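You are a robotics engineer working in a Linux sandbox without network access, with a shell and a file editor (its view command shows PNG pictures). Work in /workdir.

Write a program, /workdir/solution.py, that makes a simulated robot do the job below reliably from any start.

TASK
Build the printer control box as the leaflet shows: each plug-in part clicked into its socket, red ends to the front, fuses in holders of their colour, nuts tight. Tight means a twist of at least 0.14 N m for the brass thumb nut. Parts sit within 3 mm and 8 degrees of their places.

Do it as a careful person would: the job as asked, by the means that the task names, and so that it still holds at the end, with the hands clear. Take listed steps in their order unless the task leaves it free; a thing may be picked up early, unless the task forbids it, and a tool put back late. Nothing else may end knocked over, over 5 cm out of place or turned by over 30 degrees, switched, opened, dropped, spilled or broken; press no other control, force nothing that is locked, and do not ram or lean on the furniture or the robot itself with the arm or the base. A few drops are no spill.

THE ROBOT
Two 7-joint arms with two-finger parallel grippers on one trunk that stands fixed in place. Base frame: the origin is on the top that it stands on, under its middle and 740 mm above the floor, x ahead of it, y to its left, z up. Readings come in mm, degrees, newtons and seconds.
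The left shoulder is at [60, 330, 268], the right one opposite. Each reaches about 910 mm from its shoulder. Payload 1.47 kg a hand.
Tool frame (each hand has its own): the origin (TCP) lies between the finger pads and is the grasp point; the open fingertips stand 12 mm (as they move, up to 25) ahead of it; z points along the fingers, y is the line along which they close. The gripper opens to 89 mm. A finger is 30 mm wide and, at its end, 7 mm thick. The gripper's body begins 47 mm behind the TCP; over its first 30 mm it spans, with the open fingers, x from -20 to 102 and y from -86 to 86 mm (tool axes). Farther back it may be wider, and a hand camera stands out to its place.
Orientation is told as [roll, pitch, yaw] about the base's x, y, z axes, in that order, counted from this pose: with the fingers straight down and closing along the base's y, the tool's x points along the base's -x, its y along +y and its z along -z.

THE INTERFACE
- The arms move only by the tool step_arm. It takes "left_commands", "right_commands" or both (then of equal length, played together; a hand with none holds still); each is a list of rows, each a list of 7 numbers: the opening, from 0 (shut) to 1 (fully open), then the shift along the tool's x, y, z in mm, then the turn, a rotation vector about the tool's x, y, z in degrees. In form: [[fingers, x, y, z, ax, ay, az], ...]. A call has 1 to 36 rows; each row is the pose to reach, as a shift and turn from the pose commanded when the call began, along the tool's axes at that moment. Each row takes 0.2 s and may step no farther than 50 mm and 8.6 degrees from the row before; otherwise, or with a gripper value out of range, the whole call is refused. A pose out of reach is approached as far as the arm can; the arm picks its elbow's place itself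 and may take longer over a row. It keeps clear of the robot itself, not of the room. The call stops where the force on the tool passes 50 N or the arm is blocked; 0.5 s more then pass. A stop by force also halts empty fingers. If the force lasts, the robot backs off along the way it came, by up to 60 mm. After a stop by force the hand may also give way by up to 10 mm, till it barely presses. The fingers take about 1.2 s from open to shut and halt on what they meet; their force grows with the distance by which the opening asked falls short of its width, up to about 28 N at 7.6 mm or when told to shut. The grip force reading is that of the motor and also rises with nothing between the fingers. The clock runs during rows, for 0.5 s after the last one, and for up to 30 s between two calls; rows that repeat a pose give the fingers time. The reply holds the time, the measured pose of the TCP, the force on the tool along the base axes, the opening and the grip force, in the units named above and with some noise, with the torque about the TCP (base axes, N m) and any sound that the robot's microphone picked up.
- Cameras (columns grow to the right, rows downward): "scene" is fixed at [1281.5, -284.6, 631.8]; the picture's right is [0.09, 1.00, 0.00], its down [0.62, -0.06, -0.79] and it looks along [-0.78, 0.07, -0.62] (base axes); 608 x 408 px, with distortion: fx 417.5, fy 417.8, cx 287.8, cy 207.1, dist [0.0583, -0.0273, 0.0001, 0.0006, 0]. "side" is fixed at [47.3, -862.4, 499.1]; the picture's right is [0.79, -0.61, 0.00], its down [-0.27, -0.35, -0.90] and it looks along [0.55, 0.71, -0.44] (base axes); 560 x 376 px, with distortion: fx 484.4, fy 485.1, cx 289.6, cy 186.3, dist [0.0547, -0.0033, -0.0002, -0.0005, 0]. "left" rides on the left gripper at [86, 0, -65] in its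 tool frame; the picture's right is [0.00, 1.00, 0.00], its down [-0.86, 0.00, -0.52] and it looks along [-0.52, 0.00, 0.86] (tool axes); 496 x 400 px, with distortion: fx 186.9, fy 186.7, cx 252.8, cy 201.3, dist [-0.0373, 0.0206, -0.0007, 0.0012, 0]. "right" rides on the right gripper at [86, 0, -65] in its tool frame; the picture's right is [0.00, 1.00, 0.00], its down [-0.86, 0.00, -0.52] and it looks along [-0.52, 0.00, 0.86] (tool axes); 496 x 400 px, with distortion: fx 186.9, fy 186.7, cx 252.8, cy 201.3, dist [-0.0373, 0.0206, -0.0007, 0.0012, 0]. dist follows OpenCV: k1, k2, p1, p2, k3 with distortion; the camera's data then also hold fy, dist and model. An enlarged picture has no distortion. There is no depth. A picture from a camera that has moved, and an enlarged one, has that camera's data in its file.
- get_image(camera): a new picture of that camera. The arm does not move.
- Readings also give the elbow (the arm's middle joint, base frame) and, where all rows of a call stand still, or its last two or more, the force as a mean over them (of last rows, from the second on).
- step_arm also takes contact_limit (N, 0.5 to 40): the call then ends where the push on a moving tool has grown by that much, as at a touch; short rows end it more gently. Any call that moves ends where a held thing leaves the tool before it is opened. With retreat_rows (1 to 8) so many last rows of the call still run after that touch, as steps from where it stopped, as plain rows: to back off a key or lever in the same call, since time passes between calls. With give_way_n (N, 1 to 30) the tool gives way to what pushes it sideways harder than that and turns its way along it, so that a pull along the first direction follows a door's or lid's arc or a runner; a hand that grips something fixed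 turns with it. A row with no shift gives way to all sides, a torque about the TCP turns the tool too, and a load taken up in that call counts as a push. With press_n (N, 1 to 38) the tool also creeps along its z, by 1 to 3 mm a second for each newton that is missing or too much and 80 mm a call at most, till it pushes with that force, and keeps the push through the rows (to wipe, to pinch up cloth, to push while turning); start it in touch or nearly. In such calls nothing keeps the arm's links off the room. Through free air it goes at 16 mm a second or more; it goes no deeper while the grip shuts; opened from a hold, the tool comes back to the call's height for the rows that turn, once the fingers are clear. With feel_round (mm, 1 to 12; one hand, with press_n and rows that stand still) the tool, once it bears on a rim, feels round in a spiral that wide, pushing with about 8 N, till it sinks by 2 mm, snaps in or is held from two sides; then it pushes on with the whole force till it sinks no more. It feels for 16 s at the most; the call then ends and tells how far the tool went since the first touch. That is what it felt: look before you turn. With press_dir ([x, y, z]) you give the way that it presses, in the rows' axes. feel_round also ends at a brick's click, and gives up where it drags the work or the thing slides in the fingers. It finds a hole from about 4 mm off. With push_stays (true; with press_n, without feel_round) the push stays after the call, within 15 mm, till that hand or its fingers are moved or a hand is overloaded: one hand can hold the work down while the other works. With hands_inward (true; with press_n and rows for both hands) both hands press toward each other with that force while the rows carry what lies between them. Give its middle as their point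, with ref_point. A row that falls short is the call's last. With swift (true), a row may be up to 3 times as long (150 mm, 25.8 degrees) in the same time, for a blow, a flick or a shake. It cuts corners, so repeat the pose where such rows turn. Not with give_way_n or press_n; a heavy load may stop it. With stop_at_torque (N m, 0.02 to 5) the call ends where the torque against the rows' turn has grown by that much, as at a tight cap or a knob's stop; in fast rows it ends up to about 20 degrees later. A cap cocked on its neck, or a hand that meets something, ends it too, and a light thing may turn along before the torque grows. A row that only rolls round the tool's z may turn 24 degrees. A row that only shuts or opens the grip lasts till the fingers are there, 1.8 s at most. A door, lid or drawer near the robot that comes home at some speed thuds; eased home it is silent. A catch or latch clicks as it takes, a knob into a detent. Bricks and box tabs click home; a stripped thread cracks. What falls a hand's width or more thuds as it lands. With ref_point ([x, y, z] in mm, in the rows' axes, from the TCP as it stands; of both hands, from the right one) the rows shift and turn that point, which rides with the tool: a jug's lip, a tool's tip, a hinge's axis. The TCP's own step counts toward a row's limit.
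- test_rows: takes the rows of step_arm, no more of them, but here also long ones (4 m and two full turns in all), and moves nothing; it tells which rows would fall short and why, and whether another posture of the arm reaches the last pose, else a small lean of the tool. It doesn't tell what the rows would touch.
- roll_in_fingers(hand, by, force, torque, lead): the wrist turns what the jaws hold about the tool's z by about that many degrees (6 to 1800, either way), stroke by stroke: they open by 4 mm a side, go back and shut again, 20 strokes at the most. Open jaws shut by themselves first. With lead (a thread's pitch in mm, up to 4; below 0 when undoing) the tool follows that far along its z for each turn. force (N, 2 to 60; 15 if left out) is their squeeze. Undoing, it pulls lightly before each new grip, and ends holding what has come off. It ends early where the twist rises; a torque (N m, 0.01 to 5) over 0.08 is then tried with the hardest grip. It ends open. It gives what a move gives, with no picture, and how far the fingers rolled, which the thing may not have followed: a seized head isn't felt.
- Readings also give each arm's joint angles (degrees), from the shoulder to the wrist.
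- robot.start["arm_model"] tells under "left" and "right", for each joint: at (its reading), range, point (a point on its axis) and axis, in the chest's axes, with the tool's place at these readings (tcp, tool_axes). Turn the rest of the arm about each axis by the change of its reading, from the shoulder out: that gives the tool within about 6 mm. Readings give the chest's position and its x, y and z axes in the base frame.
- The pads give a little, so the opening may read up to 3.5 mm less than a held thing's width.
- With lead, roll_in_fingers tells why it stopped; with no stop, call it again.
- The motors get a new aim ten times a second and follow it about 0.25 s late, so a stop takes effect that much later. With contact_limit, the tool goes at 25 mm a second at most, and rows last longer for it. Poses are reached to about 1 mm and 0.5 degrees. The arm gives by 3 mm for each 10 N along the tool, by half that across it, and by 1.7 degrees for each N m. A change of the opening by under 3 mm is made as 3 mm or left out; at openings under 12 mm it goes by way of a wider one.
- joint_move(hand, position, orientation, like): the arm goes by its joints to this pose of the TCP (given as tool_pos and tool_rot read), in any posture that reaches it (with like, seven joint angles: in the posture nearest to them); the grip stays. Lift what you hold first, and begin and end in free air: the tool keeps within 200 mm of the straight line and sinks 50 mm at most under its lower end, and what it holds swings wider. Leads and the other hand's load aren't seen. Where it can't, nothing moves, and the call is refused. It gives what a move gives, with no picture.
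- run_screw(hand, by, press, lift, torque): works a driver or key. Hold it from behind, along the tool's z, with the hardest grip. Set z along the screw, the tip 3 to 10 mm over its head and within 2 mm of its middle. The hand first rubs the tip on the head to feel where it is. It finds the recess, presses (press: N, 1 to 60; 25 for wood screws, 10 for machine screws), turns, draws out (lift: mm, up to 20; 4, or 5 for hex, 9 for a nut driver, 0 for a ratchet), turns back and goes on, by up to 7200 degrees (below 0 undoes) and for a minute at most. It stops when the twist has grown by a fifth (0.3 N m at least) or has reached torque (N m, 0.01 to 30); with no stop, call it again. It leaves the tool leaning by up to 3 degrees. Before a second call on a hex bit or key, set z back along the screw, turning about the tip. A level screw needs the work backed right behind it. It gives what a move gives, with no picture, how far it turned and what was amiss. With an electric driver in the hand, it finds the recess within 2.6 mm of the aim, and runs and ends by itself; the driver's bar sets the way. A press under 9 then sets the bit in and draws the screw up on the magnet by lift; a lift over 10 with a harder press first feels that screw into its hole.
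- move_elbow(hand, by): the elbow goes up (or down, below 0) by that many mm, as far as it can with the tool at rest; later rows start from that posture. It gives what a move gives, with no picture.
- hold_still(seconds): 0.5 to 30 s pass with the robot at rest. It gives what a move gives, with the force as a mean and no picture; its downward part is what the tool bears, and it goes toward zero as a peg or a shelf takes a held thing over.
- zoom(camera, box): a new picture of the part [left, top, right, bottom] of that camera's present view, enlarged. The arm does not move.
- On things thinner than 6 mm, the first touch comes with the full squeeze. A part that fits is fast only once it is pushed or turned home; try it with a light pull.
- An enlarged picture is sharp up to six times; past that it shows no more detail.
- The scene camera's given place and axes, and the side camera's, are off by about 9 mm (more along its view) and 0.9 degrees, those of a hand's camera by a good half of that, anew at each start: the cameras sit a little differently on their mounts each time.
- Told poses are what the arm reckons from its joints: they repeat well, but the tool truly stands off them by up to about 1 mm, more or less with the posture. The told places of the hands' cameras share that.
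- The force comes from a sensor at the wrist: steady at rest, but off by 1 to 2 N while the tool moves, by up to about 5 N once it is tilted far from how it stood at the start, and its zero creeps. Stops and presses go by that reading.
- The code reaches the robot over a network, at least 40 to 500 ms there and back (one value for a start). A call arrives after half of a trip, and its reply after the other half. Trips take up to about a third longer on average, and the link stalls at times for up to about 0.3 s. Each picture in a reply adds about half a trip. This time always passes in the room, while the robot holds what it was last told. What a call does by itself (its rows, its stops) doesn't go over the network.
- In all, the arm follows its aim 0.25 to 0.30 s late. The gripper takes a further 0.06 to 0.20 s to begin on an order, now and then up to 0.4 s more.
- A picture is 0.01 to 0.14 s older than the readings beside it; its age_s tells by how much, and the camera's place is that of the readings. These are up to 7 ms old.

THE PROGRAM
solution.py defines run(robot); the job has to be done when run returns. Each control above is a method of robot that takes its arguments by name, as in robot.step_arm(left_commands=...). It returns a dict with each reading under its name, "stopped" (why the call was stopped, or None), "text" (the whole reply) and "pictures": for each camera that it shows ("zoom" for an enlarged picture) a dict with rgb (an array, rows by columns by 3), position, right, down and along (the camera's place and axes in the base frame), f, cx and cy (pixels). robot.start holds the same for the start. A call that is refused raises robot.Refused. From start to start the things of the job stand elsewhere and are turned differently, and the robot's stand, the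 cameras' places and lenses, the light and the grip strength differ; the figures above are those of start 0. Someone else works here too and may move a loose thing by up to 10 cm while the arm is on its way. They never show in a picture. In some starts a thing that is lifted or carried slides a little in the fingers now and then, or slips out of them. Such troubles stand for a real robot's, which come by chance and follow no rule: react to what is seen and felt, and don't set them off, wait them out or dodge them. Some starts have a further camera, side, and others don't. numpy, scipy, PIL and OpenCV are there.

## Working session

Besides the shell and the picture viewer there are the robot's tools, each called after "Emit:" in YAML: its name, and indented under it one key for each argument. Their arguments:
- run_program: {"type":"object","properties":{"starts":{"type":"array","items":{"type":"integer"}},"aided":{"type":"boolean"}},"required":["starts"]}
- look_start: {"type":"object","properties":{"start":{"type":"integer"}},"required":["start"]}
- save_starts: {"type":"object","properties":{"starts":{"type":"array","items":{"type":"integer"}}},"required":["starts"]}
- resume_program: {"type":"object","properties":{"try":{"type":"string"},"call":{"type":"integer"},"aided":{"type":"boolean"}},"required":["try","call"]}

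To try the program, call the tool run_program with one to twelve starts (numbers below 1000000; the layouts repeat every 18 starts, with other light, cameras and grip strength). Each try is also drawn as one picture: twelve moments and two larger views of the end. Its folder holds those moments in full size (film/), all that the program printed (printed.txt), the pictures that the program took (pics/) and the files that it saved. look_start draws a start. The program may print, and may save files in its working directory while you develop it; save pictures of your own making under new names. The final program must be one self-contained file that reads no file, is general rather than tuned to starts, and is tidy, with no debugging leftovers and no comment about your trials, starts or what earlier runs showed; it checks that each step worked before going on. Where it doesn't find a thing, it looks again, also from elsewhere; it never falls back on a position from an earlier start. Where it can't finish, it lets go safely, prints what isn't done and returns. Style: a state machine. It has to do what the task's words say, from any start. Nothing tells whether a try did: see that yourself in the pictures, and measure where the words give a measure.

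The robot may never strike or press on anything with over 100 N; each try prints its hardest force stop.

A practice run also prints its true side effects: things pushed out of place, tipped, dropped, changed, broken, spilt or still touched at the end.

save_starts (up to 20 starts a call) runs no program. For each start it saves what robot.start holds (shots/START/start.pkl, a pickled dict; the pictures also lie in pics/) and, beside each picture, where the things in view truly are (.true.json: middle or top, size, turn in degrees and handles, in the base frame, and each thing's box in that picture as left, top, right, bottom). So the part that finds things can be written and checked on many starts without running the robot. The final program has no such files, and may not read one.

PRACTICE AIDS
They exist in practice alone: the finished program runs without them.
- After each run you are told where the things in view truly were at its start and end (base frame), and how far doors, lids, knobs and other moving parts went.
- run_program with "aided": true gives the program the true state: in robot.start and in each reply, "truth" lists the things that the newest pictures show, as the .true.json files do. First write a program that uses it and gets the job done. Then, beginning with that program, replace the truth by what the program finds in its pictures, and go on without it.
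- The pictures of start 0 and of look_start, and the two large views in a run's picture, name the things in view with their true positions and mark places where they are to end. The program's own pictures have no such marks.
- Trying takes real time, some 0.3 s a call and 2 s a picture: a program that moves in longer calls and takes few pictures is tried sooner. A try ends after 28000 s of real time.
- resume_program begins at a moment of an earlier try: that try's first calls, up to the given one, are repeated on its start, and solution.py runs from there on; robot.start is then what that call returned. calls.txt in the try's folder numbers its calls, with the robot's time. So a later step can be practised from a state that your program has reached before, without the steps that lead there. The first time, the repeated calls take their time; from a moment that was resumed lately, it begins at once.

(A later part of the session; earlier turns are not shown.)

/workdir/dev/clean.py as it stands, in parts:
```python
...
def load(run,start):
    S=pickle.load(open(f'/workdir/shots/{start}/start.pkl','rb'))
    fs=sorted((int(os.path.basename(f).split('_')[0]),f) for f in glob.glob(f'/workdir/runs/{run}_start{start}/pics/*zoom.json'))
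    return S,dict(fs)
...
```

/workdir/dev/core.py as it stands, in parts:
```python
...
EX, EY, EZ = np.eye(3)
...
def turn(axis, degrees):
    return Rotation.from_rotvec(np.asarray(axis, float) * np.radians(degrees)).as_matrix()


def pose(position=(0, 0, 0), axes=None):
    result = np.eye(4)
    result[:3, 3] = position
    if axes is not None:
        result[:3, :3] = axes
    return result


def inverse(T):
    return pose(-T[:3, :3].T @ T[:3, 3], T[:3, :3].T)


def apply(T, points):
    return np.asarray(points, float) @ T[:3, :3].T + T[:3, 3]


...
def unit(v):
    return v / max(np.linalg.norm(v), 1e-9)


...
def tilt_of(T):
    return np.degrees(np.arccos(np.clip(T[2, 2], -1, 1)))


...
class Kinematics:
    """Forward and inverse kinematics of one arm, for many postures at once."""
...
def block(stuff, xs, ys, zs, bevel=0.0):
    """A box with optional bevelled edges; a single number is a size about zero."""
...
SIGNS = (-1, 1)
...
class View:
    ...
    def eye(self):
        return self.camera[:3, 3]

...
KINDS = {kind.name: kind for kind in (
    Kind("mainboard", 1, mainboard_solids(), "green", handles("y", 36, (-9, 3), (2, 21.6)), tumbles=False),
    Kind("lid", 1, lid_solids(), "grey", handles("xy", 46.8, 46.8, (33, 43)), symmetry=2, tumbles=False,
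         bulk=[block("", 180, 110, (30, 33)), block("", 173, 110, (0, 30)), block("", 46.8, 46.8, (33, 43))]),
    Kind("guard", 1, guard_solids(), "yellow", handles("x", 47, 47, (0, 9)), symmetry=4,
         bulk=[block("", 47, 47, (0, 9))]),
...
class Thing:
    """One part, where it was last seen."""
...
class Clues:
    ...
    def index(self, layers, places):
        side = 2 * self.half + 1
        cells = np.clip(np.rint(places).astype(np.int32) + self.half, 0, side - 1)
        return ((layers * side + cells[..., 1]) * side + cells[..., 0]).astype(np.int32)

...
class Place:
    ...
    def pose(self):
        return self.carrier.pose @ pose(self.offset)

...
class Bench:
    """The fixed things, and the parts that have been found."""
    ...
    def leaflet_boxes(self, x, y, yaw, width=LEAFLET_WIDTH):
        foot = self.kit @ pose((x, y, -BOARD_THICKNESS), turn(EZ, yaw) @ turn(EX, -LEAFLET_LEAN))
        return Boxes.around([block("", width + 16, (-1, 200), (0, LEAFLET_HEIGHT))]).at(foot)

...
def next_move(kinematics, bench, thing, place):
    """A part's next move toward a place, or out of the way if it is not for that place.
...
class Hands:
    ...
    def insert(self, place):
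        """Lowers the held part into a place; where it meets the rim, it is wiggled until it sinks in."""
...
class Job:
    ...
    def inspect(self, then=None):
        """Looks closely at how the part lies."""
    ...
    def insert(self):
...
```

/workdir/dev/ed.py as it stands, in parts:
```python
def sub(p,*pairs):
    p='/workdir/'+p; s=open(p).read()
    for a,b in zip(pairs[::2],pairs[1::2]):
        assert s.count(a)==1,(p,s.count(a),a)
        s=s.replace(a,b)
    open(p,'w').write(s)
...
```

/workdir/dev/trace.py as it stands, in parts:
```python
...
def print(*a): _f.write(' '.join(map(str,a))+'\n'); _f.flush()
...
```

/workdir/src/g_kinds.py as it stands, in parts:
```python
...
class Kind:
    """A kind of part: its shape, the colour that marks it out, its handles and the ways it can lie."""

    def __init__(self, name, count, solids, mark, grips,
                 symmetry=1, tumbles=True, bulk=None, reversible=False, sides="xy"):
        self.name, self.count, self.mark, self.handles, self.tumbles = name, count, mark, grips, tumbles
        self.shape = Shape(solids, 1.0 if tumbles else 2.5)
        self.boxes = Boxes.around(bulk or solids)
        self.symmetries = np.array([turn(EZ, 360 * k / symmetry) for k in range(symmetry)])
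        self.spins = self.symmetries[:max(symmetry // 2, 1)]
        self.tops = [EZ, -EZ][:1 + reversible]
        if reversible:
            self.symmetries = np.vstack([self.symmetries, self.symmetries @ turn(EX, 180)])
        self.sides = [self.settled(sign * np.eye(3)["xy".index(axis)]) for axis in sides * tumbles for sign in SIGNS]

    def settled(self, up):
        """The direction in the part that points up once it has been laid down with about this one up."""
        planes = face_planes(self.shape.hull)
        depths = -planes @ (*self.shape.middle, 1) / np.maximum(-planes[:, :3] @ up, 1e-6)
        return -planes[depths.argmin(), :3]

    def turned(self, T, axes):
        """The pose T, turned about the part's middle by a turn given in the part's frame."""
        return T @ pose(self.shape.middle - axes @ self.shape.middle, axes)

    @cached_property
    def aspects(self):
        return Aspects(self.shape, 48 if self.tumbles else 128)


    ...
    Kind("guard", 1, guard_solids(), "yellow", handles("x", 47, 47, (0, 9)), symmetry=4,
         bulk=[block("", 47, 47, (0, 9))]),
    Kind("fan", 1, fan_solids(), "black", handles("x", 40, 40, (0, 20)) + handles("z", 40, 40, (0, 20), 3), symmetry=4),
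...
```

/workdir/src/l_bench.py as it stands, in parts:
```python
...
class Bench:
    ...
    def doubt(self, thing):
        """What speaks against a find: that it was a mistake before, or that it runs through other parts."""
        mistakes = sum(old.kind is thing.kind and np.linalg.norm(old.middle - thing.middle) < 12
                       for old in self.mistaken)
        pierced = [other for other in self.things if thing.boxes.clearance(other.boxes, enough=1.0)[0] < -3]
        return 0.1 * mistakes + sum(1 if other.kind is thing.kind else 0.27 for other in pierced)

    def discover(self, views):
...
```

```bash
cd /workdir && cat dev/trace.py; cat src/j_arm.py
```

```text
import pickle, time, sys, traceback, re, os
_f=open('log.txt','w'); _pics=open('pics.pkl','wb'); _J=[]; _n=[0,0]
os.makedirs('snap',exist_ok=True)
def print(*a): _f.write(' '.join(map(str,a))+'\n'); _f.flush()
def lean_of(tools): return np.degrees(np.arccos(np.clip(-tools[..., 2, 2], -1, 1)))
def _r(v,n=1): return '('+' '.join(f'{x:.{n}f}' for x in v)+')'
def _K(T):
    b=_J[0].bench; return T if b is None else b.to_kit@T
def _P(T): T=_K(T); return _r(T[:3,3])+f' t{tilt_of(T):.0f} y{heading(T[:3,0]):.0f}'
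def _D(A,B): d=inverse(A)@B; return _r(d[:3,3])+_r(turn_vector(d[:3,:3]))
_call=Arm.call
def call(self,control,**a):
    who=[f.name for f in traceback.extract_stack()[:-1] if f.name not in('run','w','play','line','shift','<module>','look')][-2:]
    try: r=_call(self,control,**a)
    except Setback as e: print('   REFUSED',e,self.joints,np.round(a.get('like',0))); raise
    _n[0]+=1
    if _n[0]>3200: raise RuntimeError("call cap")
    extra=[l for l in r['text'].split('\n') if not re.match(r'(left|right)[_ ]|time_s|chest|stops so far',l)]
    if control!='zoom':
        o={k:v for k,v in a.items() if k in('contact_limit','press_n','feel_round','torque','by','lead','give_way_n','stop_at_torque')}
        print(f'   #{_n[0]} {r["time_s"]:.0f}s','/'.join(who),control[:4],' '.join(f'{k[0]}{v:.3g}' for k,v in o.items()),_r(_K(self.tool)[:3,3]),'F'+_r(self.force),f'w{self.width}',re.sub(r'stopped in row (\d+) \(\w+ hand\): the force on the tool changed by[^|]*',r'TOUCH\1',' | '.join(extra))[:400])
    return r
Arm.call=call
_look=Arm.look
def look(self,*a):
    v=_look(self,*a); who=[f.name for f in traceback.extract_stack()[:-1] if f.name!='w'][-1]; b=_J[0].bench
    pickle.dump(dict(self.readings['pictures']['zoom'],n=_n[1],tag=who,tool=self.tool,width=self.width,C=self.correction,truth=self.readings.get('truth'),K=b and b.kit,
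        things=b and [(t.kind.name,t.pose,t is _J[0].thing) for t in b.things],ground=b and b.ground and (b.ground.grey,b.ground.board)),_pics); _pics.flush()
    print(f'   pic {_n[1]} {who}'); _n[1]+=1
    return v
Arm.look=look
def _truth(t):
    tr=[x for x in _J[0].arm.readings.get('truth') or [] if t.kind.name in x['name']]
    if not tr: return ''
    x=min(tr,key=lambda x:np.linalg.norm(x['centre']-t.middle)); return ' err'+_r(_J[0].bench.to_kit[:3,:3]@(t.middle-x['centre']))+f" tt{x.get('tilt',0):.0f}"
def _wrap(cls,name,before,after):
    f=getattr(cls,name)
    def w(self,*a,**k):
        b=before(self,*a) if before else None; r=f(self,*a,**k); s=after(self,b,r,*a)
        if s: print(' ',name,s)
        return r
    w.__name__=name; setattr(cls,name,w)
_wrap(Hands,'refind',lambda s,t,*a:t.pose,lambda s,b,r,t,*a:f'{r} {t.score:.2f} d{_D(b,t.pose)} {_P(t.pose)}{_truth(t)}')
_wrap(Hands,'study_hold',lambda s,*a:s.grasp,lambda s,b,r,*a:f'{s.held.score:.2f} d(tool){_r(apply(inverse(s.grasp),s.held.kind.shape.middle)-apply(inverse(b),s.held.kind.shape.middle))}{_r(turn_vector((inverse(s.grasp)@b)[:3,:3]))} w{s.arm.width}{_truth(s.held)}')
_wrap(Hands,'refind_host',lambda s,p:p.carrier.pose,lambda s,b,r,p:f'{p.carrier.score:.2f} d{_D(b,p.carrier.pose)} {_P(p.carrier.pose)}{_truth(p.carrier)}')
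_wrap(Hands,'insert',lambda *a:_n[0],lambda s,b,r,p:f'{r} calls {_n[0]-b} off{_r((s.arm.tool-p.seat_for(s.held)@s.grasp)[:3,3]@s.arm.tool[:3,:3]*(1,1,-1))}')
_wrap(Job,'plan',None,lambda s,b,r:(m:=s.move) and f'w{m.width:.0f} open{m.opening:.0f} {lean_of(m.start@m.grasp):.0f}/{lean_of(m.target@m.grasp):.0f} c{m.cost:.1f} -> {m.place.name if m.place else _P(m.target)}')
_wrap(Job,'inspect',None,lambda s,b,r,*a:s.thing and f'{s.thing.score:.2f} {_P(s.thing.pose)}{_truth(s.thing)}')
_wrap(Bench,'discover',lambda s,*a:list(s.things),lambda s,b,r,*a:' '.join(f'{t.kind.name[:3]}{_r(apply(s.to_kit,t.middle)[:2],0)}{t.score:.2f}' for t in s.things if t not in b) or 'nothing')
class _Pk(pickle.Pickler):
    def persistent_id(s,o):
        if isinstance(o,Kind): return ('kind',o.name)
        if o is _J[0].robot: return ('robot',)
        if isinstance(o,type) and globals().get(o.__name__) is o and o.__module__==Job.__module__: return ('cls',o.__name__)
def _chosen(s,b,r):
    with open(f'snap/{_n[0]}.pkl','wb') as f:
        keep=s.arm.readings; s.arm.readings={k:v for k,v in keep.items() if k!='pictures'}; _Pk(f).dump(s); s.arm.readings=keep
    print(f'== {s.place and s.place.name} call {_n[0]} t {s.arm.readings["time_s"]:.0f} cpu {time.process_time():.0f}')
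_wrap(Job,'choose',None,_chosen)
_wrap(Job,'set_up',None,lambda s,b,r,k,c:f'{_r(k[:3,3])} y{heading(k[:3,0]):.2f} C{_D(np.eye(4),c)}')
def run(robot):
    job=Job.__new__(Job) if 'SNAP' in globals() else Job(robot)
    if 'SNAP' in globals():
        import io,base64,zlib
        class U(pickle.Unpickler):
            def persistent_load(s,p): return robot if p[0]=='robot' else globals()[p[1]] if p[0]=='cls' else {**KINDS,'box':BOX,'fuse holders':HOLDERS}[p[1]]
        old=U(io.BytesIO(zlib.decompress(base64.b64decode(SNAP)))).load(); _n[0]=SNAP_CALL
        job.__dict__.update(old.__dict__); job.arm.readings.update(robot.start); job.find_box=job.choose
        fresh=leaflet_places(job.bench.box)
        for a,b in zip(fresh,job.bench.places): a.part=b.part
        job.bench.places=fresh; job.hands=Hands(job.arm,job.bench)
    _J.append(job)
    try: experiment(job) if 'experiment' in globals() else job.run()
    except Exception: print(traceback.format_exc())
    print('END',job.arm.readings['time_s'],'cpu',time.process_time(),'MB',__import__('resource').getrusage(0).ru_maxrss//1000)
# ----------------------------------------------------------------------------
# Moving one arm
# ----------------------------------------------------------------------------
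OUTWARD_BEND = 0.49  # how far the loaded arm gives outward for each millimetre that it gives upward


class Arm:
    """One arm with its hand and camera; poses are those of the TCP in the base frame."""

    def __init__(self, robot, side):
        self.robot, self.side = robot, side
        self.kinematics = Kinematics(robot.start, side)
        self.readings = dict(robot.start)
        self.lens = {name: value for name, value in robot.start["pictures"][side].items() if name != "rgb"}
        self.picture_size = np.array(robot.start["pictures"][side]["rgb"].shape[1::-1])
        self.mount = inverse(self.tool) @ told_pose(self.lens)
        self.aim = self.tool
        self.opening = FULL_OPENING
        self.correction = np.eye(4)  # from the camera's told pose to its true one
        self.load = None  # boxes of what the hand holds, in the tool's frame
        self.idle_force = np.zeros(3)  # what the wrist read when it last touched nothing
        self.stopped = None
        self.clicked = False

    def reading(self, name):
        return np.array(self.readings[f"{self.side}_{name}"], float)

    @property
    def tool(self):
        rotation = Rotation.from_euler("xyz", self.reading("tool_rot"), degrees=True)
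        return pose(self.reading("tool_pos"), rotation.as_matrix() @ DOWN)

    @property
    def joints(self):
        return self.reading("joint angles")

    @property
    def width(self):
        return float(self.reading("grip_width"))

    @property
    def force(self):
        return self.reading("contact_force")

    def outward(self, T):
        return (T[:3, 3] - self.kinematics.shoulder) * (1, 1, 0)

    def call(self, control, **arguments):
        try:
            reply = getattr(self.robot, control)(**arguments)
        except self.robot.Refused as refusal:
            raise Setback(f"{control} was refused: {refusal}") from refusal
        self.readings.update(reply)
        self.stopped = reply.get("stopped")
        self.clicked |= bool(re.search("heard:.*(snap|click)", reply["text"]))
        return reply

    def play(self, poses, **options):
        """Runs the poses as rows; whether they ran to their end."""
        for first in range(0, len(poses), 36):
            batch, back = poses[first:first + 36], inverse(self.aim)
            steps = [back @ T for T in batch]
            rows = [[float(v) for v in (self.opening / FULL_OPENING, *s[:3, 3], *turn_vector(s[:3, :3]))]
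                    for s in steps]
            self.call("step_arm", **{f"{self.side}_commands": rows}, **options)
            astray = distance(self.tool, batch[-1]) > 12 or angle_between(self.tool, batch[-1]) > 4
            self.aim = self.tool if self.stopped or astray or "press_n" in options else batch[-1]
            if self.stopped or astray:
                return False
        return True

    def line(self, *goals, stride=40.0, rest=0, **options):
        """Goes straight through the goals; whether it got there."""
        poses = [self.aim]
        for goal in goals:
            start = poses[-1]
            count = int(max(distance(start, goal) / stride, angle_between(start, goal) / 8.0)) + 1
            poses += [between(start, goal, (k + 1) / count) for k in range(count)]
        return self.play(poses[1:] + poses[-1:] * rest, **options)

    def shift(self, offset, **options):
        return self.line(shifted(self.aim, offset), **options)

    def approach(self, goal, way, heights, touch=3.5):
        """Closes in on a goal leg by leg, taking out what the joints' friction leaves; how far short the tool ends."""
        self.idle_force, bias = self.force, np.zeros(3)
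        for height in heights:
            wanted = shifted(goal, height * way)
            stride = np.clip(distance(wanted, self.aim) / 6, 1, 4)
            if not self.line(shifted(wanted, bias), stride=stride, contact_limit=touch):
                break
            bias += 0.6 * (wanted[:3, 3] - self.tool[:3, 3])
        return (self.tool[:3, 3] - goal[:3, 3]) @ way

    def press(self, force, path=()):
        """Pushes down gently, either sliding along a level path or giving way to all sides."""
        options = {"press_n": float(max(force + self.idle_force[2], 1)), "press_dir": (-self.aim[2, :3]).tolist()}
        if len(path):
            self.play([pose((x, y, self.aim[2, 3]), self.aim[:3, :3]) for x, y, _ in path], **options)
        else:
            self.play([self.aim] * 6, give_way_n=1.5, **options)

    def bear(self, force):
        """Bears straight down on what the tool rests on; the aim moves aslant, as the loaded arm bends outward."""
        way = unit(-EZ - OUTWARD_BEND * unit(self.outward(self.aim)))
        relieved = shifted(self.aim, 0.3 * (self.force - self.idle_force) * (1, 1, 0))
        push = np.clip(-(force * EZ + self.idle_force) @ way, 1, 38)
        self.play([relieved] * 6, press_n=float(push), press_dir=(way @ self.aim[:3, :3]).tolist())

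    def set_opening(self, opening):
        opening = float(np.clip(opening, 0, FULL_OPENING))
        if abs(opening - self.opening) > 0.5:
            self.opening = opening
            self.play([self.aim])

    def swing_to(self, goal, joints, halvings=3):
        """Turns the joints evenly into a posture, in pieces along which the tool keeps near a straight line."""
        postures = np.linspace(self.joints, joints, 9)
        tools = self.kinematics.chain(postures)[2]
        bulge = tools[:, :3, 3] - np.linspace(tools[0, :3, 3], tools[-1, :3, 3], 9)
        if not halvings or (np.abs(bulge).max() < 100 and bulge[:, 2].min() > -35):
            rotation = Rotation.from_matrix(goal[:3, :3] @ DOWN).as_euler("xyz", degrees=True)
            try:
                self.call("joint_move", hand=self.side, position=goal[:3, 3].tolist(), orientation=rotation.tolist(),
                          like=joints.tolist())
            except Setback:
                if not halvings:
                    if not self.line(goal, stride=20):
                        raise
                    return
            else:
                self.aim = self.tool if self.stopped or distance(self.tool, goal) > 4 else goal
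                if self.aim is not goal:
                    raise Setback(f"the arm did not get there: {self.stopped}")
                return
        self.swing_to(tools[4], postures[4], halvings - 1)
        self.swing_to(goal, joints, halvings - 1)

    def fold_away(self):
        """Raises the forearm, which leaves the upper arm where it stands."""
        postures = self.joints + np.arange(0, 100, 5.0)[:, None] * np.array([0, 0, 0, -1, 0, 1, 0])
        low, high = self.kinematics.limits.T
        postures = np.clip(postures, low + 8, high - [8, 8, 8, 8, 8, 50, 8])
        postures[:, :3] = self.joints[:3]
        points, _, tools = self.kinematics.chain(postures)
        best = np.argmax(np.minimum(points[:, 4, 2] - points[:, 3, 2], 300))
        self.swing_to(tools[best], postures[best])

    def bulk(self):
        hand = hand_boxes(self.width)
        return hand if self.load is None else Boxes.join([hand, self.load])

    def raised(self, T, level):
        """T lifted to a level, and drawn toward the middle of the arm's reach."""
        outward = self.outward(T)
        drift = np.interp(np.linalg.norm(outward), (200, 300, 620, 800), (0.5, 0, 0, -0.6))
        return shifted(T, max(level - T[2, 3], 0) * (EZ + drift * unit(outward)))

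    def sweep_is_clear(self, start, end, obstacles, margin):
        count = int(np.abs(end - start) @ [1, 1, 0.7, 0.7, 0.4, 0.4, 0.2] / 3) + 2
        points, _, tools = self.kinematics.chain(np.linspace(start, end, count))
        bulk = self.bulk()
        hand_gaps = (bulk.at(tools[k]).clearance(obstacles, enough=margin + 1)[0] for k in range(-1, count - 1))
        link_gaps = (link_boxes(points[k]).clearance(obstacles, enough=1.0)[0] for k in range(2, count - 1, 3))
        return all(gap > margin for gap in hand_gaps) and all(gap > -25 for gap in link_gaps)

    def route(self, start, start_joints, goal, joints, obstacles, margin):
        """The lowest pair of poses over start and goal between which the arm swings freely."""
        low, high = sorted((start[2, 3], goal[2, 3]))
        levels = [low + rise for rise in (0, 30, 70) if low + rise < high]
        for level in levels + [high + rise for rise in (0, 25, 50, 90, 150)]:
            ends = [self.raised(T, level) for T in (start, goal)]
            postures, reached = self.kinematics.solve(ends, np.array([start_joints, joints]), margin=1.0)
            if not reached[0]:
                ends[0], postures[0] = start, start_joints
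            alike = np.abs(postures[1] - joints)[::2].max() < 35
            if reached[1] and alike and self.sweep_is_clear(*postures, obstacles, margin):
                return (*ends, postures[1], goal)
        return None

    def travel(self, goal, obstacles, like):
        """Rises as far as needed, swings over into a posture like the given one and comes down on the goal."""
        seeds = [like, self.kinematics.elbow_up(goal[None])[0]]
        postures, reached = self.kinematics.solve([goal, goal], seeds, rounds=20, margin=4.0)
        if not reached.any():
            raise Setback("the pose is out of reach")
        joints = postures[np.argmax(reached)]
        halfway = np.array([0, 0, 0, 115, 0, 65, 0]) + (self.joints + joints) / 2 * [1, 0, 0, 0, 0, 0, 1]
        via = self.kinematics.chain(halfway)[2][0]
        stops = [(self.aim, self.joints), (via, halfway), (goal, joints)]
        for margin, path in ((10, stops[::2]), (10, stops), (2, stops[::2]), (2, stops), (-8, stops)):
            legs = [self.route(*a, *b, obstacles, margin) for a, b in zip(path, path[1:])]
            if all(legs):
                break
        else:
            raise Setback("there is no clear way")
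        for over_start, over_end, posture, end in legs:
            if distance(over_start, self.aim) > 1 and not self.line(over_start):
                raise Setback(f"the arm could not rise: {self.stopped}")
            self.swing_to(over_end, posture)
            if distance(over_end, end) > 1 and not self.line(end, contact_limit=8):
                raise Setback(f"the arm could not come down: {self.stopped}")

    def look(self, points, border=4.0):
        """An enlarged picture of the hand's camera that takes in the points."""
        lens, size = self.lens, self.picture_size
        local = apply(inverse(self.tool @ self.mount @ self.correction), points)
        depth = np.maximum(local[:, 2:], 20)
        flat = np.clip(local[:, :2] / depth, -1.4, 1.4)
        squared = np.minimum(np.sum(flat**2, 1, keepdims=True), 2.0)
        k1, k2 = lens.get("dist", (0, 0))[:2]
        pixels = (lens["cx"], lens["cy"]) + lens["f"] * flat * (1 + k1 * squared + k2 * squared**2)
        low, high = (pixels - lens["f"] * border / depth).min(0), (pixels + lens["f"] * border / depth).max(0)
        half = size / 2 * np.clip(np.max((high - low) / size), 1 / 6, 1)
        middle = np.clip((low + high) / 2, half, size - half)
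        box = [int(round(v)) for v in (*(middle - half), *(middle + half))]
        picture = self.call("zoom", camera=self.side, box=box)["pictures"]["zoom"]
        return View(picture, self.correction, told_pose(picture) @ inverse(self.mount), self.width)
```

```bash
cd /workdir && awk '/== guard/{p=1} p' runs/035_start722/log.txt | grep -v "^   #\|^   pic" | cut -c1-200 | head -80
```

```text
== guard call 529 t 837 cpu 286
  inspect 0.91 (242.0 -33.6 0.5) t0 y115
  plan w47 open57 30/30 c5.1 -> (192.1 132.1 0.0) t0 y-111
  refind True 0.84 d(-0.1 -0.2 0.0)(0.0 0.1 0.1) (242.3 -33.6 0.5) t0 y115
  study_hold 0.67 d(tool)(6.0 0.1 4.3)(0.0 19.9 -0.0) w46.8
guard: the part has turned too far in the fingers
guard: the part has turned too far in the fingers
  study_hold 0.73 d(tool)(0.0 0.1 -0.0)(0.0 -0.0 -0.0) w46.8
  inspect 0.98 (240.3 130.3 -0.0) t0 y129
  plan w47 open57 0/0 c2.6 -> guard
  refind True 0.91 d(0.3 -0.1 0.1)(-0.1 0.1 -0.0) (240.2 130.7 0.1) t0 y129
  study_hold 0.46 d(tool)(-0.3 0.5 -0.0)(-0.0 0.2 0.0) w46.8
DROP guard path (79.5 43.5 61.7) t0 y-172
guard: dropped
  discover gua(134 80)0.92
== guard call 599 t 914 cpu 298
  inspect 0.76 (134.1 80.4 9.3) t180 y-52
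  plan w47 open53 35/55 c11.6 -> (238.6 129.3 23.5) t90 y129
  refind True 0.67 d(0.4 -0.7 -0.1)(0.1 0.4 -0.0) (134.9 80.5 9.4) t179 y-52
  study_hold 0.70 d(tool)(5.7 -0.2 2.0)(-0.1 16.7 0.1) w46.8
  study_hold 0.79 d(tool)(0.1 -0.0 -0.0)(-0.0 0.0 0.0) w46.8
  inspect 0.90 (254.3 141.7 9.0) t180 y-51
  plan w47 open57 40/50 c8.2 -> (238.6 129.3 23.5) t90 y-51
  refind True 0.56 d(0.4 1.1 -0.2)(-0.7 -0.1 0.4) (253.7 140.6 9.2) t179 y-51
  study_hold 0.74 d(tool)(4.6 0.4 2.2)(0.0 13.4 -0.0) w46.8
  study_hold 0.78 d(tool)(-0.0 0.0 0.0)(-0.0 0.0 0.0) w46.8
  inspect 0.89 (256.5 144.0 9.0) t180 y129
  plan w47 open57 40/50 c8.2 -> (238.6 129.3 23.5) t90 y129
  refind True 0.57 d(-0.2 -0.9 -0.1)(0.7 0.1 0.4) (255.9 143.3 9.1) t179 y129
  study_hold 0.74 d(tool)(5.2 0.2 1.7)(-0.0 14.1 0.0) w46.8
  study_hold 0.79 d(tool)(0.0 -0.0 -0.0)(-0.0 -0.0 0.0) w46.8
  inspect 0.90 (256.2 143.1 9.0) t180 y-51
  plan w47 open57 40/50 c8.2 -> (238.6 129.3 23.5) t90 y-51
  refind True 0.60 d(0.0 1.0 -0.2)(-0.7 0.0 0.2) (255.5 142.4 9.2) t179 y-51
  study_hold 0.76 d(tool)(5.4 0.1 1.2)(-0.0 13.5 0.0) w46.8
  study_hold 0.82 d(tool)(-0.0 -0.0 -0.0)(-0.0 -0.0 0.0) w46.8
  inspect 0.89 (256.3 143.6 9.0) t180 y129
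  plan w47 open57 40/50 c8.2 -> (238.6 129.3 23.5) t90 y129
  refind True 0.56 d(-0.2 -1.3 -0.2)(0.7 0.1 0.4) (255.4 142.5 9.2) t179 y129
  study_hold 0.75 d(tool)(4.6 0.2 2.6)(0.0 13.5 -0.0) w46.8
  study_hold 0.79 d(tool)(0.0 0.1 0.0)(-0.0 -0.0 0.0) w46.8
  inspect 0.90 (256.2 143.9 9.0) t180 y129
  plan w47 open57 40/50 c8.2 -> (238.6 129.3 23.5) t90 y129
  refind True 0.59 d(-0.0 -0.7 -0.1)(0.6 -0.0 0.1) (255.6 143.4 9.1) t179 y129
  study_hold 0.76 d(tool)(5.5 0.1 1.1)(-0.1 13.5 0.1) w46.8
  study_hold 0.80 d(tool)(0.0 -0.0 -0.0)(-0.0 -0.0 0.0) w46.8
  inspect 0.90 (256.7 143.5 9.0) t180 y129
  plan w47 open57 40/50 c8.2 -> (238.6 129.3 23.5) t90 y129
  refind True 0.57 d(-0.1 -0.9 -0.1)(0.7 0.1 0.4) (256.0 142.9 9.1) t179 y129
  study_hold 0.76 d(tool)(5.4 -0.1 1.7)(-0.0 14.1 0.0) w46.8
  study_hold 0.80 d(tool)(0.0 0.1 -0.0)(-0.0 -0.0 0.0) w46.8
  inspect 0.80 (256.2 142.8 9.0) t180 y-51
  plan w47 open57 40/50 c8.2 -> (238.6 129.3 23.5) t90 y-51
  refind True 0.59 d(0.2 0.9 -0.2)(-0.7 -0.0 0.2) (255.6 142.1 9.2) t179 y-51
  study_hold 0.77 d(tool)(5.3 0.1 1.5)(0.0 13.5 0.0) w46.8
  study_hold 0.80 d(tool)(0.0 -0.0 -0.0)(-0.0 0.0 0.0) w46.8
  inspect 0.92 (256.7 143.5 9.0) t180 y-141
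  plan w47 open57 40/50 c8.2 -> (238.6 129.3 23.5) t90 y129
  refind True 0.57 d(1.4 -0.2 -0.2)(-0.1 0.7 0.4) (255.7 142.5 9.2) t179 y-142
  study_hold 0.77 d(tool)(5.6 -0.1 1.5)(-0.0 14.3 0.0) w46.8
  study_hold 0.79 d(tool)(0.0 0.1 -0.0)(-0.0 -0.0 0.1) w46.8
  inspect 0.93 (256.4 143.1 9.0) t180 y-141
  plan w47 open57 40/50 c8.2 -> (238.6 129.3 23.5) t90 y129
  refind True 0.59 d(1.1 -0.1 -0.2)(-0.1 0.6 0.2) (255.6 142.3 9.2) t179 y-141
  study_hold 0.77 d(tool)(4.6 0.3 2.5)(0.0 13.4 -0.0) w46.8
  study_hold 0.77 d(tool)(-0.0 0.1 -0.0)(-0.0 0.0 0.0) w46.8
  inspect 0.90 (256.6 143.6 9.0) t180 y-51
  plan w47 open57 40/50 c8.2 -> (238.6 129.3 23.5) t90 y-51
  refind True 0.60 d(0.2 0.9 -0.2)(-0.7 -0.0 0.2) (256.0 142.9 9.2) t179 y-51
  study_hold 0.75 d(tool)(5.3 -0.1 1.3)(-0.0 13.9 0.0) w46.8
  study_hold 0.81 d(tool)(0.0 0.0 -0.0)(-0.0 0.0 0.0) w46.8
  inspect 0.90 (255.7 143.4 9.0) t180 y129
guard: the part has been moved often and is not fitted yet
== guard call 903 t 1466 cpu 377
  inspect 0.78 (255.6 143.4 9.0) t180 y-51
  plan w47 open57 40/50 c7.9 -> (188.6 129.3 23.5) t90 y-51
  refind True 0.57 d(0.2 1.0 -0.1)(-0.8 -0.1 0.4) (254.9 142.6 9.1) t179 y-51
  study_hold 0.76 d(tool)(5.5 0.0 0.9)(0.0 13.1 -0.1) w47.2
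  study_hold 0.80 d(tool)(-0.0 -0.1 -0.0)(-0.0 -0.1 0.0) w46.8
  inspect 0.87 (206.9 143.1 9.0) t180 y-51
```

```bash
cd /workdir && PYTHONPATH=dev python3 - <<'E'
from ed import sub
import inspect, ed
print(inspect.getsource(ed))
E
cat src/h_search.py
```

```text
def sub(p,*pairs):
    p='/workdir/'+p; s=open(p).read()
    for a,b in zip(pairs[::2],pairs[1::2]):
        assert s.count(a)==1,(p,s.count(a),a)
        s=s.replace(a,b)
    open(p,'w').write(s)
def cut(p,a,b,new):
    p='/workdir/'+p; s=open(p).read(); i=s.index(a); j=s.index(b,i) if b else len(s)
    open(p,'w').write(s[:i]+new+s[j:])

# ----------------------------------------------------------------------------
# Finding how a part lies: a search over its poses by colours and edges
# ----------------------------------------------------------------------------
SLANTS = 8  # edge directions that are told apart
FLIPS = [turn(axis, 180) for axis in (EX, EY, EZ)]  # turns that leave a part looking much the same


def sphere(count):
    z, angle = 1 - (2 * np.arange(count) + 1) / count, np.arange(count) * 2.39996
    return np.c_[np.sqrt(1 - z**2) * np.cos(angle), np.sqrt(1 - z**2) * np.sin(angle), z]


class Aspects:
    """A few face points and edge points of a shape, for each side that it can be seen from."""

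    def __init__(self, shape, count):
        self.sides = sphere(220)
        faces, edges, weights = [], [], []
        for side in self.sides:
            chosen, areas = shape.seen_faces(shape.middle + 300 * side)
            faces.append(chosen[evenly(areas, count)])
            chosen = shape.seen_edges(shape.middle + 300 * side)
            lengths = np.linalg.norm(np.cross(shape.edge_ways[chosen], side), axis=1) * shape.spacing
            edges.append(chosen[evenly(lengths, count)])
            weights.append(areas.sum())
        self.face_points, self.face_stuffs = shape.face_points[faces] - shape.middle, shape.face_stuffs[faces]
        self.edge_points, self.edge_ways = shape.edge_points[edges] - shape.middle, shape.edge_ways[edges]
        self.area = np.mean(weights)
        self.weights = np.array(weights) / self.area


def edge_evidence(flat, scale, contrast):
    """For each edge direction, how surely a picture has such an edge at each pixel."""
    gx, gy = (cv2.Sobel(flat, cv2.CV_32F, *order, scale=scale / 8) for order in ((1, 0), (0, 1)))
    xx, yy, xy = (cv2.GaussianBlur(np.einsum("ijk,ijk->ij", a, b), (0, 0), 1.0)
                  for a, b in ((gx, gx), (gy, gy), (gx, gy)))
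    power = np.hypot(xx - yy, 2 * xy) + 1e-6
    strength = np.maximum(np.sqrt(power) - 0.7 * cv2.blur(np.minimum(np.sqrt(power), 4), (11, 11)) - 0.3, 0)
    strength /= strength + 0.62 * contrast
    angles = 2 * np.pi * np.arange(SLANTS, dtype=np.float32) / SLANTS
    return [strength * ramp(((yy - xx) * np.cos(a) - 2 * xy * np.sin(a)) / power, 0.35, 0.85) for a in angles]


class Clues:
    """What one view says about a part near a point, laid out on the level of that point."""

    def __init__(self, view, ground, kind, centre, leeway):
        shape = kind.shape
        self.view, self.kind, self.centre = view, kind, centre
        self.cell = min(shape.radius / 20, 2.0)
        self.half = int((1.7 * shape.radius + leeway + 8) / self.cell)
        fine = (np.arange(4 * self.half + 2) - 2 * self.half - 0.5) * self.cell / 2
        coarse = np.arange(-self.half, self.half + 1) * self.cell
        points = grid(coarse, coarse) + centre
        rays = (points[::3, ::3] - view.eye).reshape(-1, 3)
        sight = centre - view.eye
        seen = view.sees(view.eye + rays * ((sight @ sight) / (rays @ sight))[:, None])
        seen = seen.reshape(points[::3, ::3].shape[:2]).astype(np.float32)
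        seen = cv2.erode(cv2.resize(seen, points.shape[:2], interpolation=cv2.INTER_NEAREST), np.ones((3, 3)))
        pitch = self.cell / 2 * view.f / (sight @ view.camera[:3, 2])
        tones = view.tones if pitch < 1.5 else cv2.GaussianBlur(view.tones, (0, 0), 0.4 * pitch)
        flat = sample(tones, view.project(grid(fine, fine) + centre))
        edges = edge_evidence(flat, 1 / min(pitch, np.sqrt(pitch)), shape.contrast)
        edges = [cv2.resize(e, points.shape[:2], interpolation=cv2.INTER_AREA) for e in edges]
        self.colours = ground.evidence(view, points, shape.stuffs) * seen
        self.maps = []
        for blur in (1.8, 1.1, 0.6):
            spread = cv2.getStructuringElement(cv2.MORPH_ELLIPSE, (3, 3))
            layers = [*self.colours, *((cv2.dilate(e, spread, iterations=int(blur + 0.3)) - 0.3) * seen for e in edges)]
            self.maps.append(np.array([cv2.GaussianBlur(layer, (0, 0), blur) for layer in layers]).ravel())

    def lay(self, offsets):
        """Where points, given from the centre, come to lie in the maps."""
        eye = self.view.eye - self.centre
        return (eye[:2] + (offsets[..., :2] - eye[:2]) * (eye[2] / (eye[2] - offsets[..., 2:]))) / self.cell

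    def index(self, layers, places):
        side = 2 * self.half + 1
        cells = np.clip(np.rint(places).astype(np.int32) + self.half, 0, side - 1)
        return ((layers * side + cells[..., 1]) * side + cells[..., 0]).astype(np.int32)

    def rate(self, axes, offsets, shifts, stage):
        """A quick score for each pose (axes, and the middle's offset) with each further shift."""
        aspects = self.kind.aspects
        side = np.argmax((self.view.eye - self.centre) @ axes @ aspects.sides.T, axis=1)
        back = axes.transpose(0, 2, 1)
        faces = self.index(aspects.face_stuffs[side], self.lay(aspects.face_points[side] @ back + offsets[:, None]))
        points = aspects.edge_points[side] @ back + offsets[:, None]
        places = self.lay(points)
        ways = self.lay(points + aspects.edge_ways[side] @ back) - places
        slants = np.rint(np.arctan2(ways[..., 1], ways[..., 0]) * SLANTS / np.pi).astype(int) % SLANTS
        edges = self.index(len(self.colours) + slants, places)
        steps = (np.rint(self.lay(shifts)) @ (1, 2 * self.half + 1)).astype(np.int32)
        colour, edge = (self.maps[stage].take(at[:, :, None] + steps, mode="clip").mean(1) for at in (faces, edges))
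        return colour * aspects.weights[side, None] + 1.5 * edge

    def colour_score(self, T):
        """How well the colours fit on the part, less how much its mark spills past its outline."""
        shape = self.kind.shape
        chosen, areas = shape.seen_faces(apply(inverse(T), self.view.eye))
        at = self.index(shape.face_stuffs[chosen], self.lay(apply(T, shape.face_points[chosen]) - self.centre))
        outline = self.lay(apply(T, shape.hull) - self.centre)
        ways = np.array([turn(EZ, angle)[:2, 0] for angle in range(0, 360, 15)])
        middle = outline.mean(0)
        ring = middle + ways * (((outline - middle) @ ways.T).max(0)[:, None] + 3)
        spill = np.maximum(self.colours.ravel()[self.index(shape.stuffs.index(self.kind.mark), ring)], 0).mean()
        return self.colours.ravel()[at] @ areas / ((areas.sum() + self.kind.aspects.area) / 2) - spill


def lattice(*axes):
    return np.array(list(itertools.product(*axes)), float)


def distinct(kind, axes, offsets, scores, count, apart):
    """The best poses, leaving out those that resemble a better one."""
    scores, kept = scores.copy(), []
    while len(kept) < count and scores.max() > -np.inf:
        best = np.argmax(scores)
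        kept.append(best)
        likeness = np.einsum("nij,sij->ns", axes, axes[best] @ kind.symmetries).max(1)
        close = np.linalg.norm(offsets - offsets[best], axis=1) < kind.shape.radius / 4
        scores[close & (likeness > 1 + 2 * np.cos(np.radians(apart)))] = -np.inf
    return kept


def rests(kind, floors):
    """The ways in which a part may lie; a flat one leans far only where the ground is uneven."""
    if kind.tumbles:
        ups = lattice(*[(0, 1, -1)] * 3)[1:]
    else:
        ups = sphere(300)[:60] if np.ptp(floors) > 36 else lattice((0, 1, -1), (0, 1, -1), (10,))
    return [swing(up, EZ) for up in ups]


def search_pose(kind, views, ground, centre, leeway, floors, finalists=5, flips=FLIPS, guesses=()):
    """The best-fitting pose of a part that lies within the leeway of a point, on one of the floors; and its score."""
    shape = kind.shape
    clues = [Clues(view, ground, kind, centre, leeway) for view in views]
    cell = clues[0].cell
    step = min(20.0, 800 / shape.radius)
    axes = np.array([turn(EZ, yaw) @ rest for rest in rests(kind, floors) for yaw in np.arange(0, 360, step)])
    axes = axes[distinct(kind, axes, np.zeros((len(axes), 3)), np.zeros(len(axes)), len(axes), step / 3)]
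    heights = -((shape.hull - shape.middle) @ axes[:, 2].T).min(0)
    offsets = np.outer(heights + min(floors) - centre[2], EZ)
    span = np.arange(-round(leeway / cell / 4), round(leeway / cell / 4) + 1) * cell * 4
    shifts = lattice(span, span, np.array(floors) - min(floors))
    shifts = shifts[np.hypot(shifts[:, 0], shifts[:, 1]) < leeway + 3 * cell]
    around = lattice(*[(0, -1, 1)] * 3)
    for stage, (count, shift) in enumerate(((24, 2.0), (12, 1.0), (finalists, 0))):
        scores = np.hstack([sum(clue.rate(axes, offsets, some, stage) for clue in clues)
                            for some in np.array_split(shifts, len(shifts) * len(axes) // 100000 + 1)])
        offsets = offsets + shifts[scores.argmax(1)]
        kept = distinct(kind, axes, offsets, scores.max(1), count, 1.2 * step)
        axes, offsets = axes[kept], offsets[kept]
        if shift:
            turns = Rotation.from_rotvec(around * step / (2 + 2 * stage), degrees=True).as_matrix()
            axes, offsets = (turns @ axes[:, None]).reshape(-1, 3, 3), np.repeat(offsets, len(turns), axis=0)
            shifts = around * shift * cell

    def refine(T):
        T, edges = fit_edges(shape, T, views, (9, 6) * (not kind.tumbles) + REACHES)
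        in_sight = sum(view.sees(apply(T, shape.hull)).mean() for view in views) / min(len(views), 2)
        grounded = ramp(np.abs(apply(T, shape.hull)[:, 2].min() - np.array(floors)).min(), 12, 3)
        return T, (edges + 0.5 * np.mean([clue.colour_score(T) for clue in clues])) * min(in_sight / 0.7, 1) * grounded

    finds = [pose(centre + offset - R @ shape.middle, R) for R, offset in zip(axes, offsets)]
    best = best_fit(map(refine, [*guesses, *finds]))
    return best_fit([best] + [refine(kind.turned(best[0], flip)) for flip in flips])
```

```bash
cd /workdir && PYTHONPATH=dev python3 - <<'E'
from ed import sub
sub('src/l_bench.py',
'''"""What speaks against a find: that it was a mistake before, or that it runs through other parts."""''',
'''"""What speaks against a find: that it was a mistake before, or that a small part runs through others."""''',
'''        return 0.1 * mistakes + sum(1 if other.kind is thing.kind else 0.27 for other in pierced)
''',
'''        return 0.1 * mistakes + thing.kind.tumbles * sum(1 if other.kind is thing.kind else 0.27 for other in pierced)
''')
sub('src/g_kinds.py',
'''    """A kind of part: its shape, the colour that marks it out, its handles and the ways it can lie."""
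''','''    """A kind of part: its shape, the colour that marks it out, its handles and the ways it can lie.

    A part is turned over by way of one of its sides; a thin one is leant on it so that it topples onto its foot.
    """
''',
'''reversible=False, sides="xy"):''','''reversible=False, sides="xy", thin=False):''',
'''        self.sides = [self.settled(sign * np.eye(3)["xy".index(axis)]) for axis in sides * tumbles for sign in SIGNS]
''','''        self.sides = [unit(self.settled(sign * np.eye(3)["xy".index(axis)]) + 0.45 * thin * EZ)
                      for axis in sides * tumbles for sign in SIGNS]
''',
'''         bulk=[block("", 47, 47, (0, 9))]),''','''         bulk=[block("", 47, 47, (0, 9))], thin=True),''')
E
python3 dev/build.py && python3 dev/lint.py; cat dev/mock.py | head -150
```

```text
2564 lines; >120: 0 >130: 0 >140: 0 max 120 triple blanks 0
# kinematic dry run of solution.py (trace build) with vision stubbed: mock.py [layouts]
import sys,os,pickle,time,glob,types,re,numpy as np
from multiprocessing import Pool
def go(tag):
    # tag: layout[:seed:slip probability[:kind]]
    os.makedirs(f'/tmp/mock/{tag}',exist_ok=True); os.chdir(f'/tmp/mock/{tag}')
    n,seed,prob,only=(str(tag).split(':')+['0','0',''][len(str(tag).split(':'))-1:]); rng=np.random.default_rng(int(seed)); prob=float(prob); lost=[]; slips={}
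    m=types.ModuleType('sol'); sys.modules['sol']=m; exec(compile(open('/workdir/solution.py').read(),'/workdir/solution.py','exec'),m.__dict__)
    D=pickle.load(open(f'/workdir/dev/benches/{n}.pkl','rb')); S=dict(D['start']); S['pictures']=pickle.load(open(f'/workdir/shots/{n}/start.pkl','rb'))['pictures']
    def cam(T): T=T@m.CAMERA_MOUNT; return dict(position=T[:3,3],right=T[:3,0],down=T[:3,1],along=T[:3,2])
    for h in('left','right'): S['pictures'][h].update(cam(m.pose(S[h+'_tool_pos'],m.Rotation.from_euler('xyz',S[h+'_tool_rot'],degrees=True).as_matrix()@m.DOWN)))
    class Rb:
        class Refused(Exception): pass
        start=S
        def __init__(s): s.k={h:m.Kinematics(S,h) for h in('left','right')}; s.q={h:np.array(S[h+'_joint angles']) for h in s.k}; s.t=0; s.w=89
        def T(s,h): return s.k[h].chain(s.q[h])[2][0]
        def rep(s,h,stopped=None,text=''):
            T=s.T(h); s.t+=0.8
            return {h+'_tool_pos':T[:3,3],h+'_tool_rot':m.Rotation.from_matrix(T[:3,:3]@m.DOWN).as_euler('xyz',degrees=True),h+'_joint angles':s.q[h],h+'_grip_width':round(s.w,1),'text':text,'stopped':stopped,'time_s':s.t}
        def joint_move(s,hand,position,orientation,like):
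            T=m.pose(position,m.Rotation.from_euler('xyz',orientation,degrees=True).as_matrix()@m.DOWN); q=s.k[hand].solve(T,like,margin=0)[0][0]
            s.t+=1.5+np.abs(q-s.q[hand]).max()/90; s.q[hand]=q; return s.rep(hand)
        def step_arm(s,contact_limit=None,press_n=None,press_dir=None,give_way_n=None,stop_at_torque=None,**k):
            (key,rows),=k.items(); h=key[:-9]; T0=s.T(h); job=m._J[0]; stop=None; rows=np.array(rows); assert len(rows)<=36 and 0<=rows[0,0]<=1
            w=rows[-1,0]*89; th=job.thing
            if w<s.w and th is not None and job.move and s.w>=job.move.width-.1 and th.boxes.distances(m.apply(T0,m.lattice(range(-15,16),(0,job.move.width/2-.5,.5-job.move.width/2),m.fingertip(job.move.width)-np.arange(0,20)))).min()<.3: w=max(w,job.move.width)
            if w==0 and job.hands and job.hands.held: w=s.w
            if w>2 and job.hands and job.hands.held and only in th.kind.name and any(f.name=='lift' for f in __import__('traceback').extract_stack()) and slips.get(job.place.name,0)<(2 if prob==1 else 3) and rng.random()<prob:
                slips[job.place.name]=slips.get(job.place.name,0)+1; w=0; T=job.move.start
                if prob<1 and th.kind.sides and th.kind.shape.radius<22 and rng.random()<.5:
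                    for _ in range(50):
                        R=m.turn(m.EZ,rng.uniform(0,360))@m.swing(th.kind.sides[rng.integers(len(th.kind.sides))],m.EZ); c=m.apply(T,th.kind.shape.middle)+rng.normal(0,12,3); c[2]=job.bench.ground.level(c)
                        U=m.pose(c-R@th.kind.shape.middle*(1,1,0)-(th.kind.shape.hull@R[2]).min()*m.EZ,R)
                        if th.kind.boxes.at(U).clearance(job.bench.standing([th]))[0]>0 and th.kind.boxes.at(U).clearance(job.bench.floor)[0]>-1: T=U; break
                lost.append(m.Thing(th.kind,T))
            s.w=w; last=np.eye(4)
            for r in rows:
                d=m.pose(r[1:4],m.turn(r[4:],1)); assert m.distance(d,last)<50 and m.angle_between(d,last)<24; last=d; T=T0@d; s.t+=.2
                if contact_limit and job.hands.held: low=(job.move.target@job.hands.grasp)[2,3]
                elif contact_limit and w==0: low=(th.corners[:,2].max() if th else D['K'][2,3]+4)+m.fingertip(0)
                else: low=-1e9
                if T[2,3]<low: T[2,3]=low; stop='touch'
                q,ok=s.k[h].solve(T,s.q[h],margin=0); s.q[h]=q[0]
                if stop: break
            return s.rep(h,stop,'heard: snap' if press_n and press_n>(15 if th.kind.count>1 else 25) else '')
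        def zoom(s,camera,box): r=s.rep(camera); s.t-=.3; r['pictures']={'zoom':dict(S['pictures'][camera],rgb=np.zeros((4,4,3)),dist=0,**cam(s.T(camera)))}; return r
        def roll_in_fingers(s,hand,**k):
            job=m._J[0]; s.q[hand]=s.k[hand].solve(job.move.target@job.hands.grasp,s.q[hand])[0][0]; s.w=27; return s.rep(hand,TIGHT)
    class G(m.Ground):
        def __init__(s,kit,views): s.kit=kit; s.to_kit=m.inverse(kit); s.grey=s.board=0
    G.__name__='Ground'; G.__module__='sol'; m.Ground=G
    m.guess_kit=lambda v:D['K']; m.fit_outline=m.fit_walls=lambda *a:(D['K'],np.eye(4)); m.fit_edges=lambda s,T,*a,**k:(T,.8)
    m.search_pose=lambda *a,**k:(m._J[0].thing.pose,1.); m.Clues=lambda *a:types.SimpleNamespace(colour_score=lambda T:.5)
    def disc(B,views):
        if not B.things: B.leaflet=B.leaflet_boxes(*D['leaflet']); B.things=[m.Thing(m.KINDS[k],T) for k,T in D['things']]
        B.things+=lost; lost.clear()
    m.Bench.discover=disc
    m.run(Rb()); L=open('log.txt').read().split('\n')
    bad=[l for l in L if l and not re.match(r'\s|==',l)]
    if 'Traceback' in ''.join(bad): bad=L[-9:]
    k=sum('slipped' in l for l in bad); bad=[l for l in bad if 'slipped' not in l]
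    return f'L{tag}: moves {sum("plan " in l for l in L)} slips {k} '+' | '.join(bad)[-500:]
TIGHT='the twist at the wrist rose to the torque asked for'
if __name__=='__main__':
    with Pool(2,maxtasksperchild=1) as p:
        for s in p.imap(go,sys.argv[1:] or sorted(int(os.path.basename(f)[:-4]) for f in glob.glob('/workdir/dev/benches/*.pkl'))): print(s,flush=True)
```

```bash
cd /workdir && cat > /tmp/g1.py <<'E'
import sys,pickle,time; sys.path.insert(0,'/workdir/dev')
from core import *
for L in (2,0,7):
    D=pickle.load(open(f'/workdir/dev/benches/{L}.pkl','rb')); S=D['start']
    ks=[Kinematics(S,h) for h in ('left','right')]; K=D['K']
    kin=min(ks,key=lambda k:apply(inverse(K),k.shoulder)[1])
    B=Bench(K,[k.shoulder for k in ks]); B.leaflet=B.leaflet_boxes(*D['leaflet'])
    for p in B.places[:-1]:
        p.part=Thing(p.kind,p.pose); B.things.append(p.part)
    rng=np.random.default_rng(L)
    for xy in ((134,80),(240,-30),(180,20),(-160,-20),(20,110)):
        T=K@pose((*xy,9),turn(EZ,rng.uniform(0,90))@turn(EX,180)); th=Thing(KINDS['guard'],T); B.things.append(th); t=time.time()
        m=next_move(kin,B,th,B.places[-1])
        ln=lambda T:np.degrees(np.arccos(-T[2,2]))
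        print(L,xy,m and (round(ln(m.start@m.grasp)),round(ln(m.target@m.grasp)),round(tilt_of(m.target)),round(m.cost,1)),round(time.time()-t,1))
        B.things.remove(th)
E
OMP_NUM_THREADS=1 python3 /tmp/g1.py
```

```text
2 (134, 80) (40, 74, 66, np.float64(12.2)) 4.3
2 (240, -30) (25, 25, 180, np.float64(4.9)) 4.2
2 (180, 20) (5, 5, 180, np.float64(2.5)) 1.3
2 (-160, -20) (0, 0, 180, np.float64(1.1)) 3.9
2 (20, 110) (5, 5, 180, np.float64(1.9)) 1.2
0 (134, 80) (0, 0, 180, np.float64(1.0)) 1.5
0 (240, -30) (0, 0, 180, np.float64(1.2)) 6.3
0 (180, 20) (0, 0, 180, np.float64(1.1)) 5.7
0 (-160, -20) (5, 5, 180, np.float64(2.1)) 7.2
0 (20, 110) (0, 0, 180, np.float64(1.0)) 1.5
7 (134, 80) (0, 0, 180, np.float64(1.0)) 1.3
7 (240, -30) (70, 44, 66, np.float64(9.4)) 4.1
7 (180, 20) (0, 0, 180, np.float64(1.0)) 1.3
7 (-160, -20) (5, 5, 180, np.float64(3.1)) 4.6/tmp/g1.py:14: RuntimeWarning: invalid value encountered in arccos
  ln=lambda T:np.degrees(np.arccos(-T[2,2]))
Traceback (most recent call last):
  File "/tmp/g1.py", line 15, in <module>
    print(L,xy,m and (round(ln(m.start@m.grasp)),round(ln(m.target@m.grasp)),round(tilt_of(m.target)),round(m.cost,1)),round(time.time()-t,1))
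                                                 ~~~~~^^^^^^^^^^^^^^^^^^^^^^
ValueError: cannot convert float NaN to integer
```

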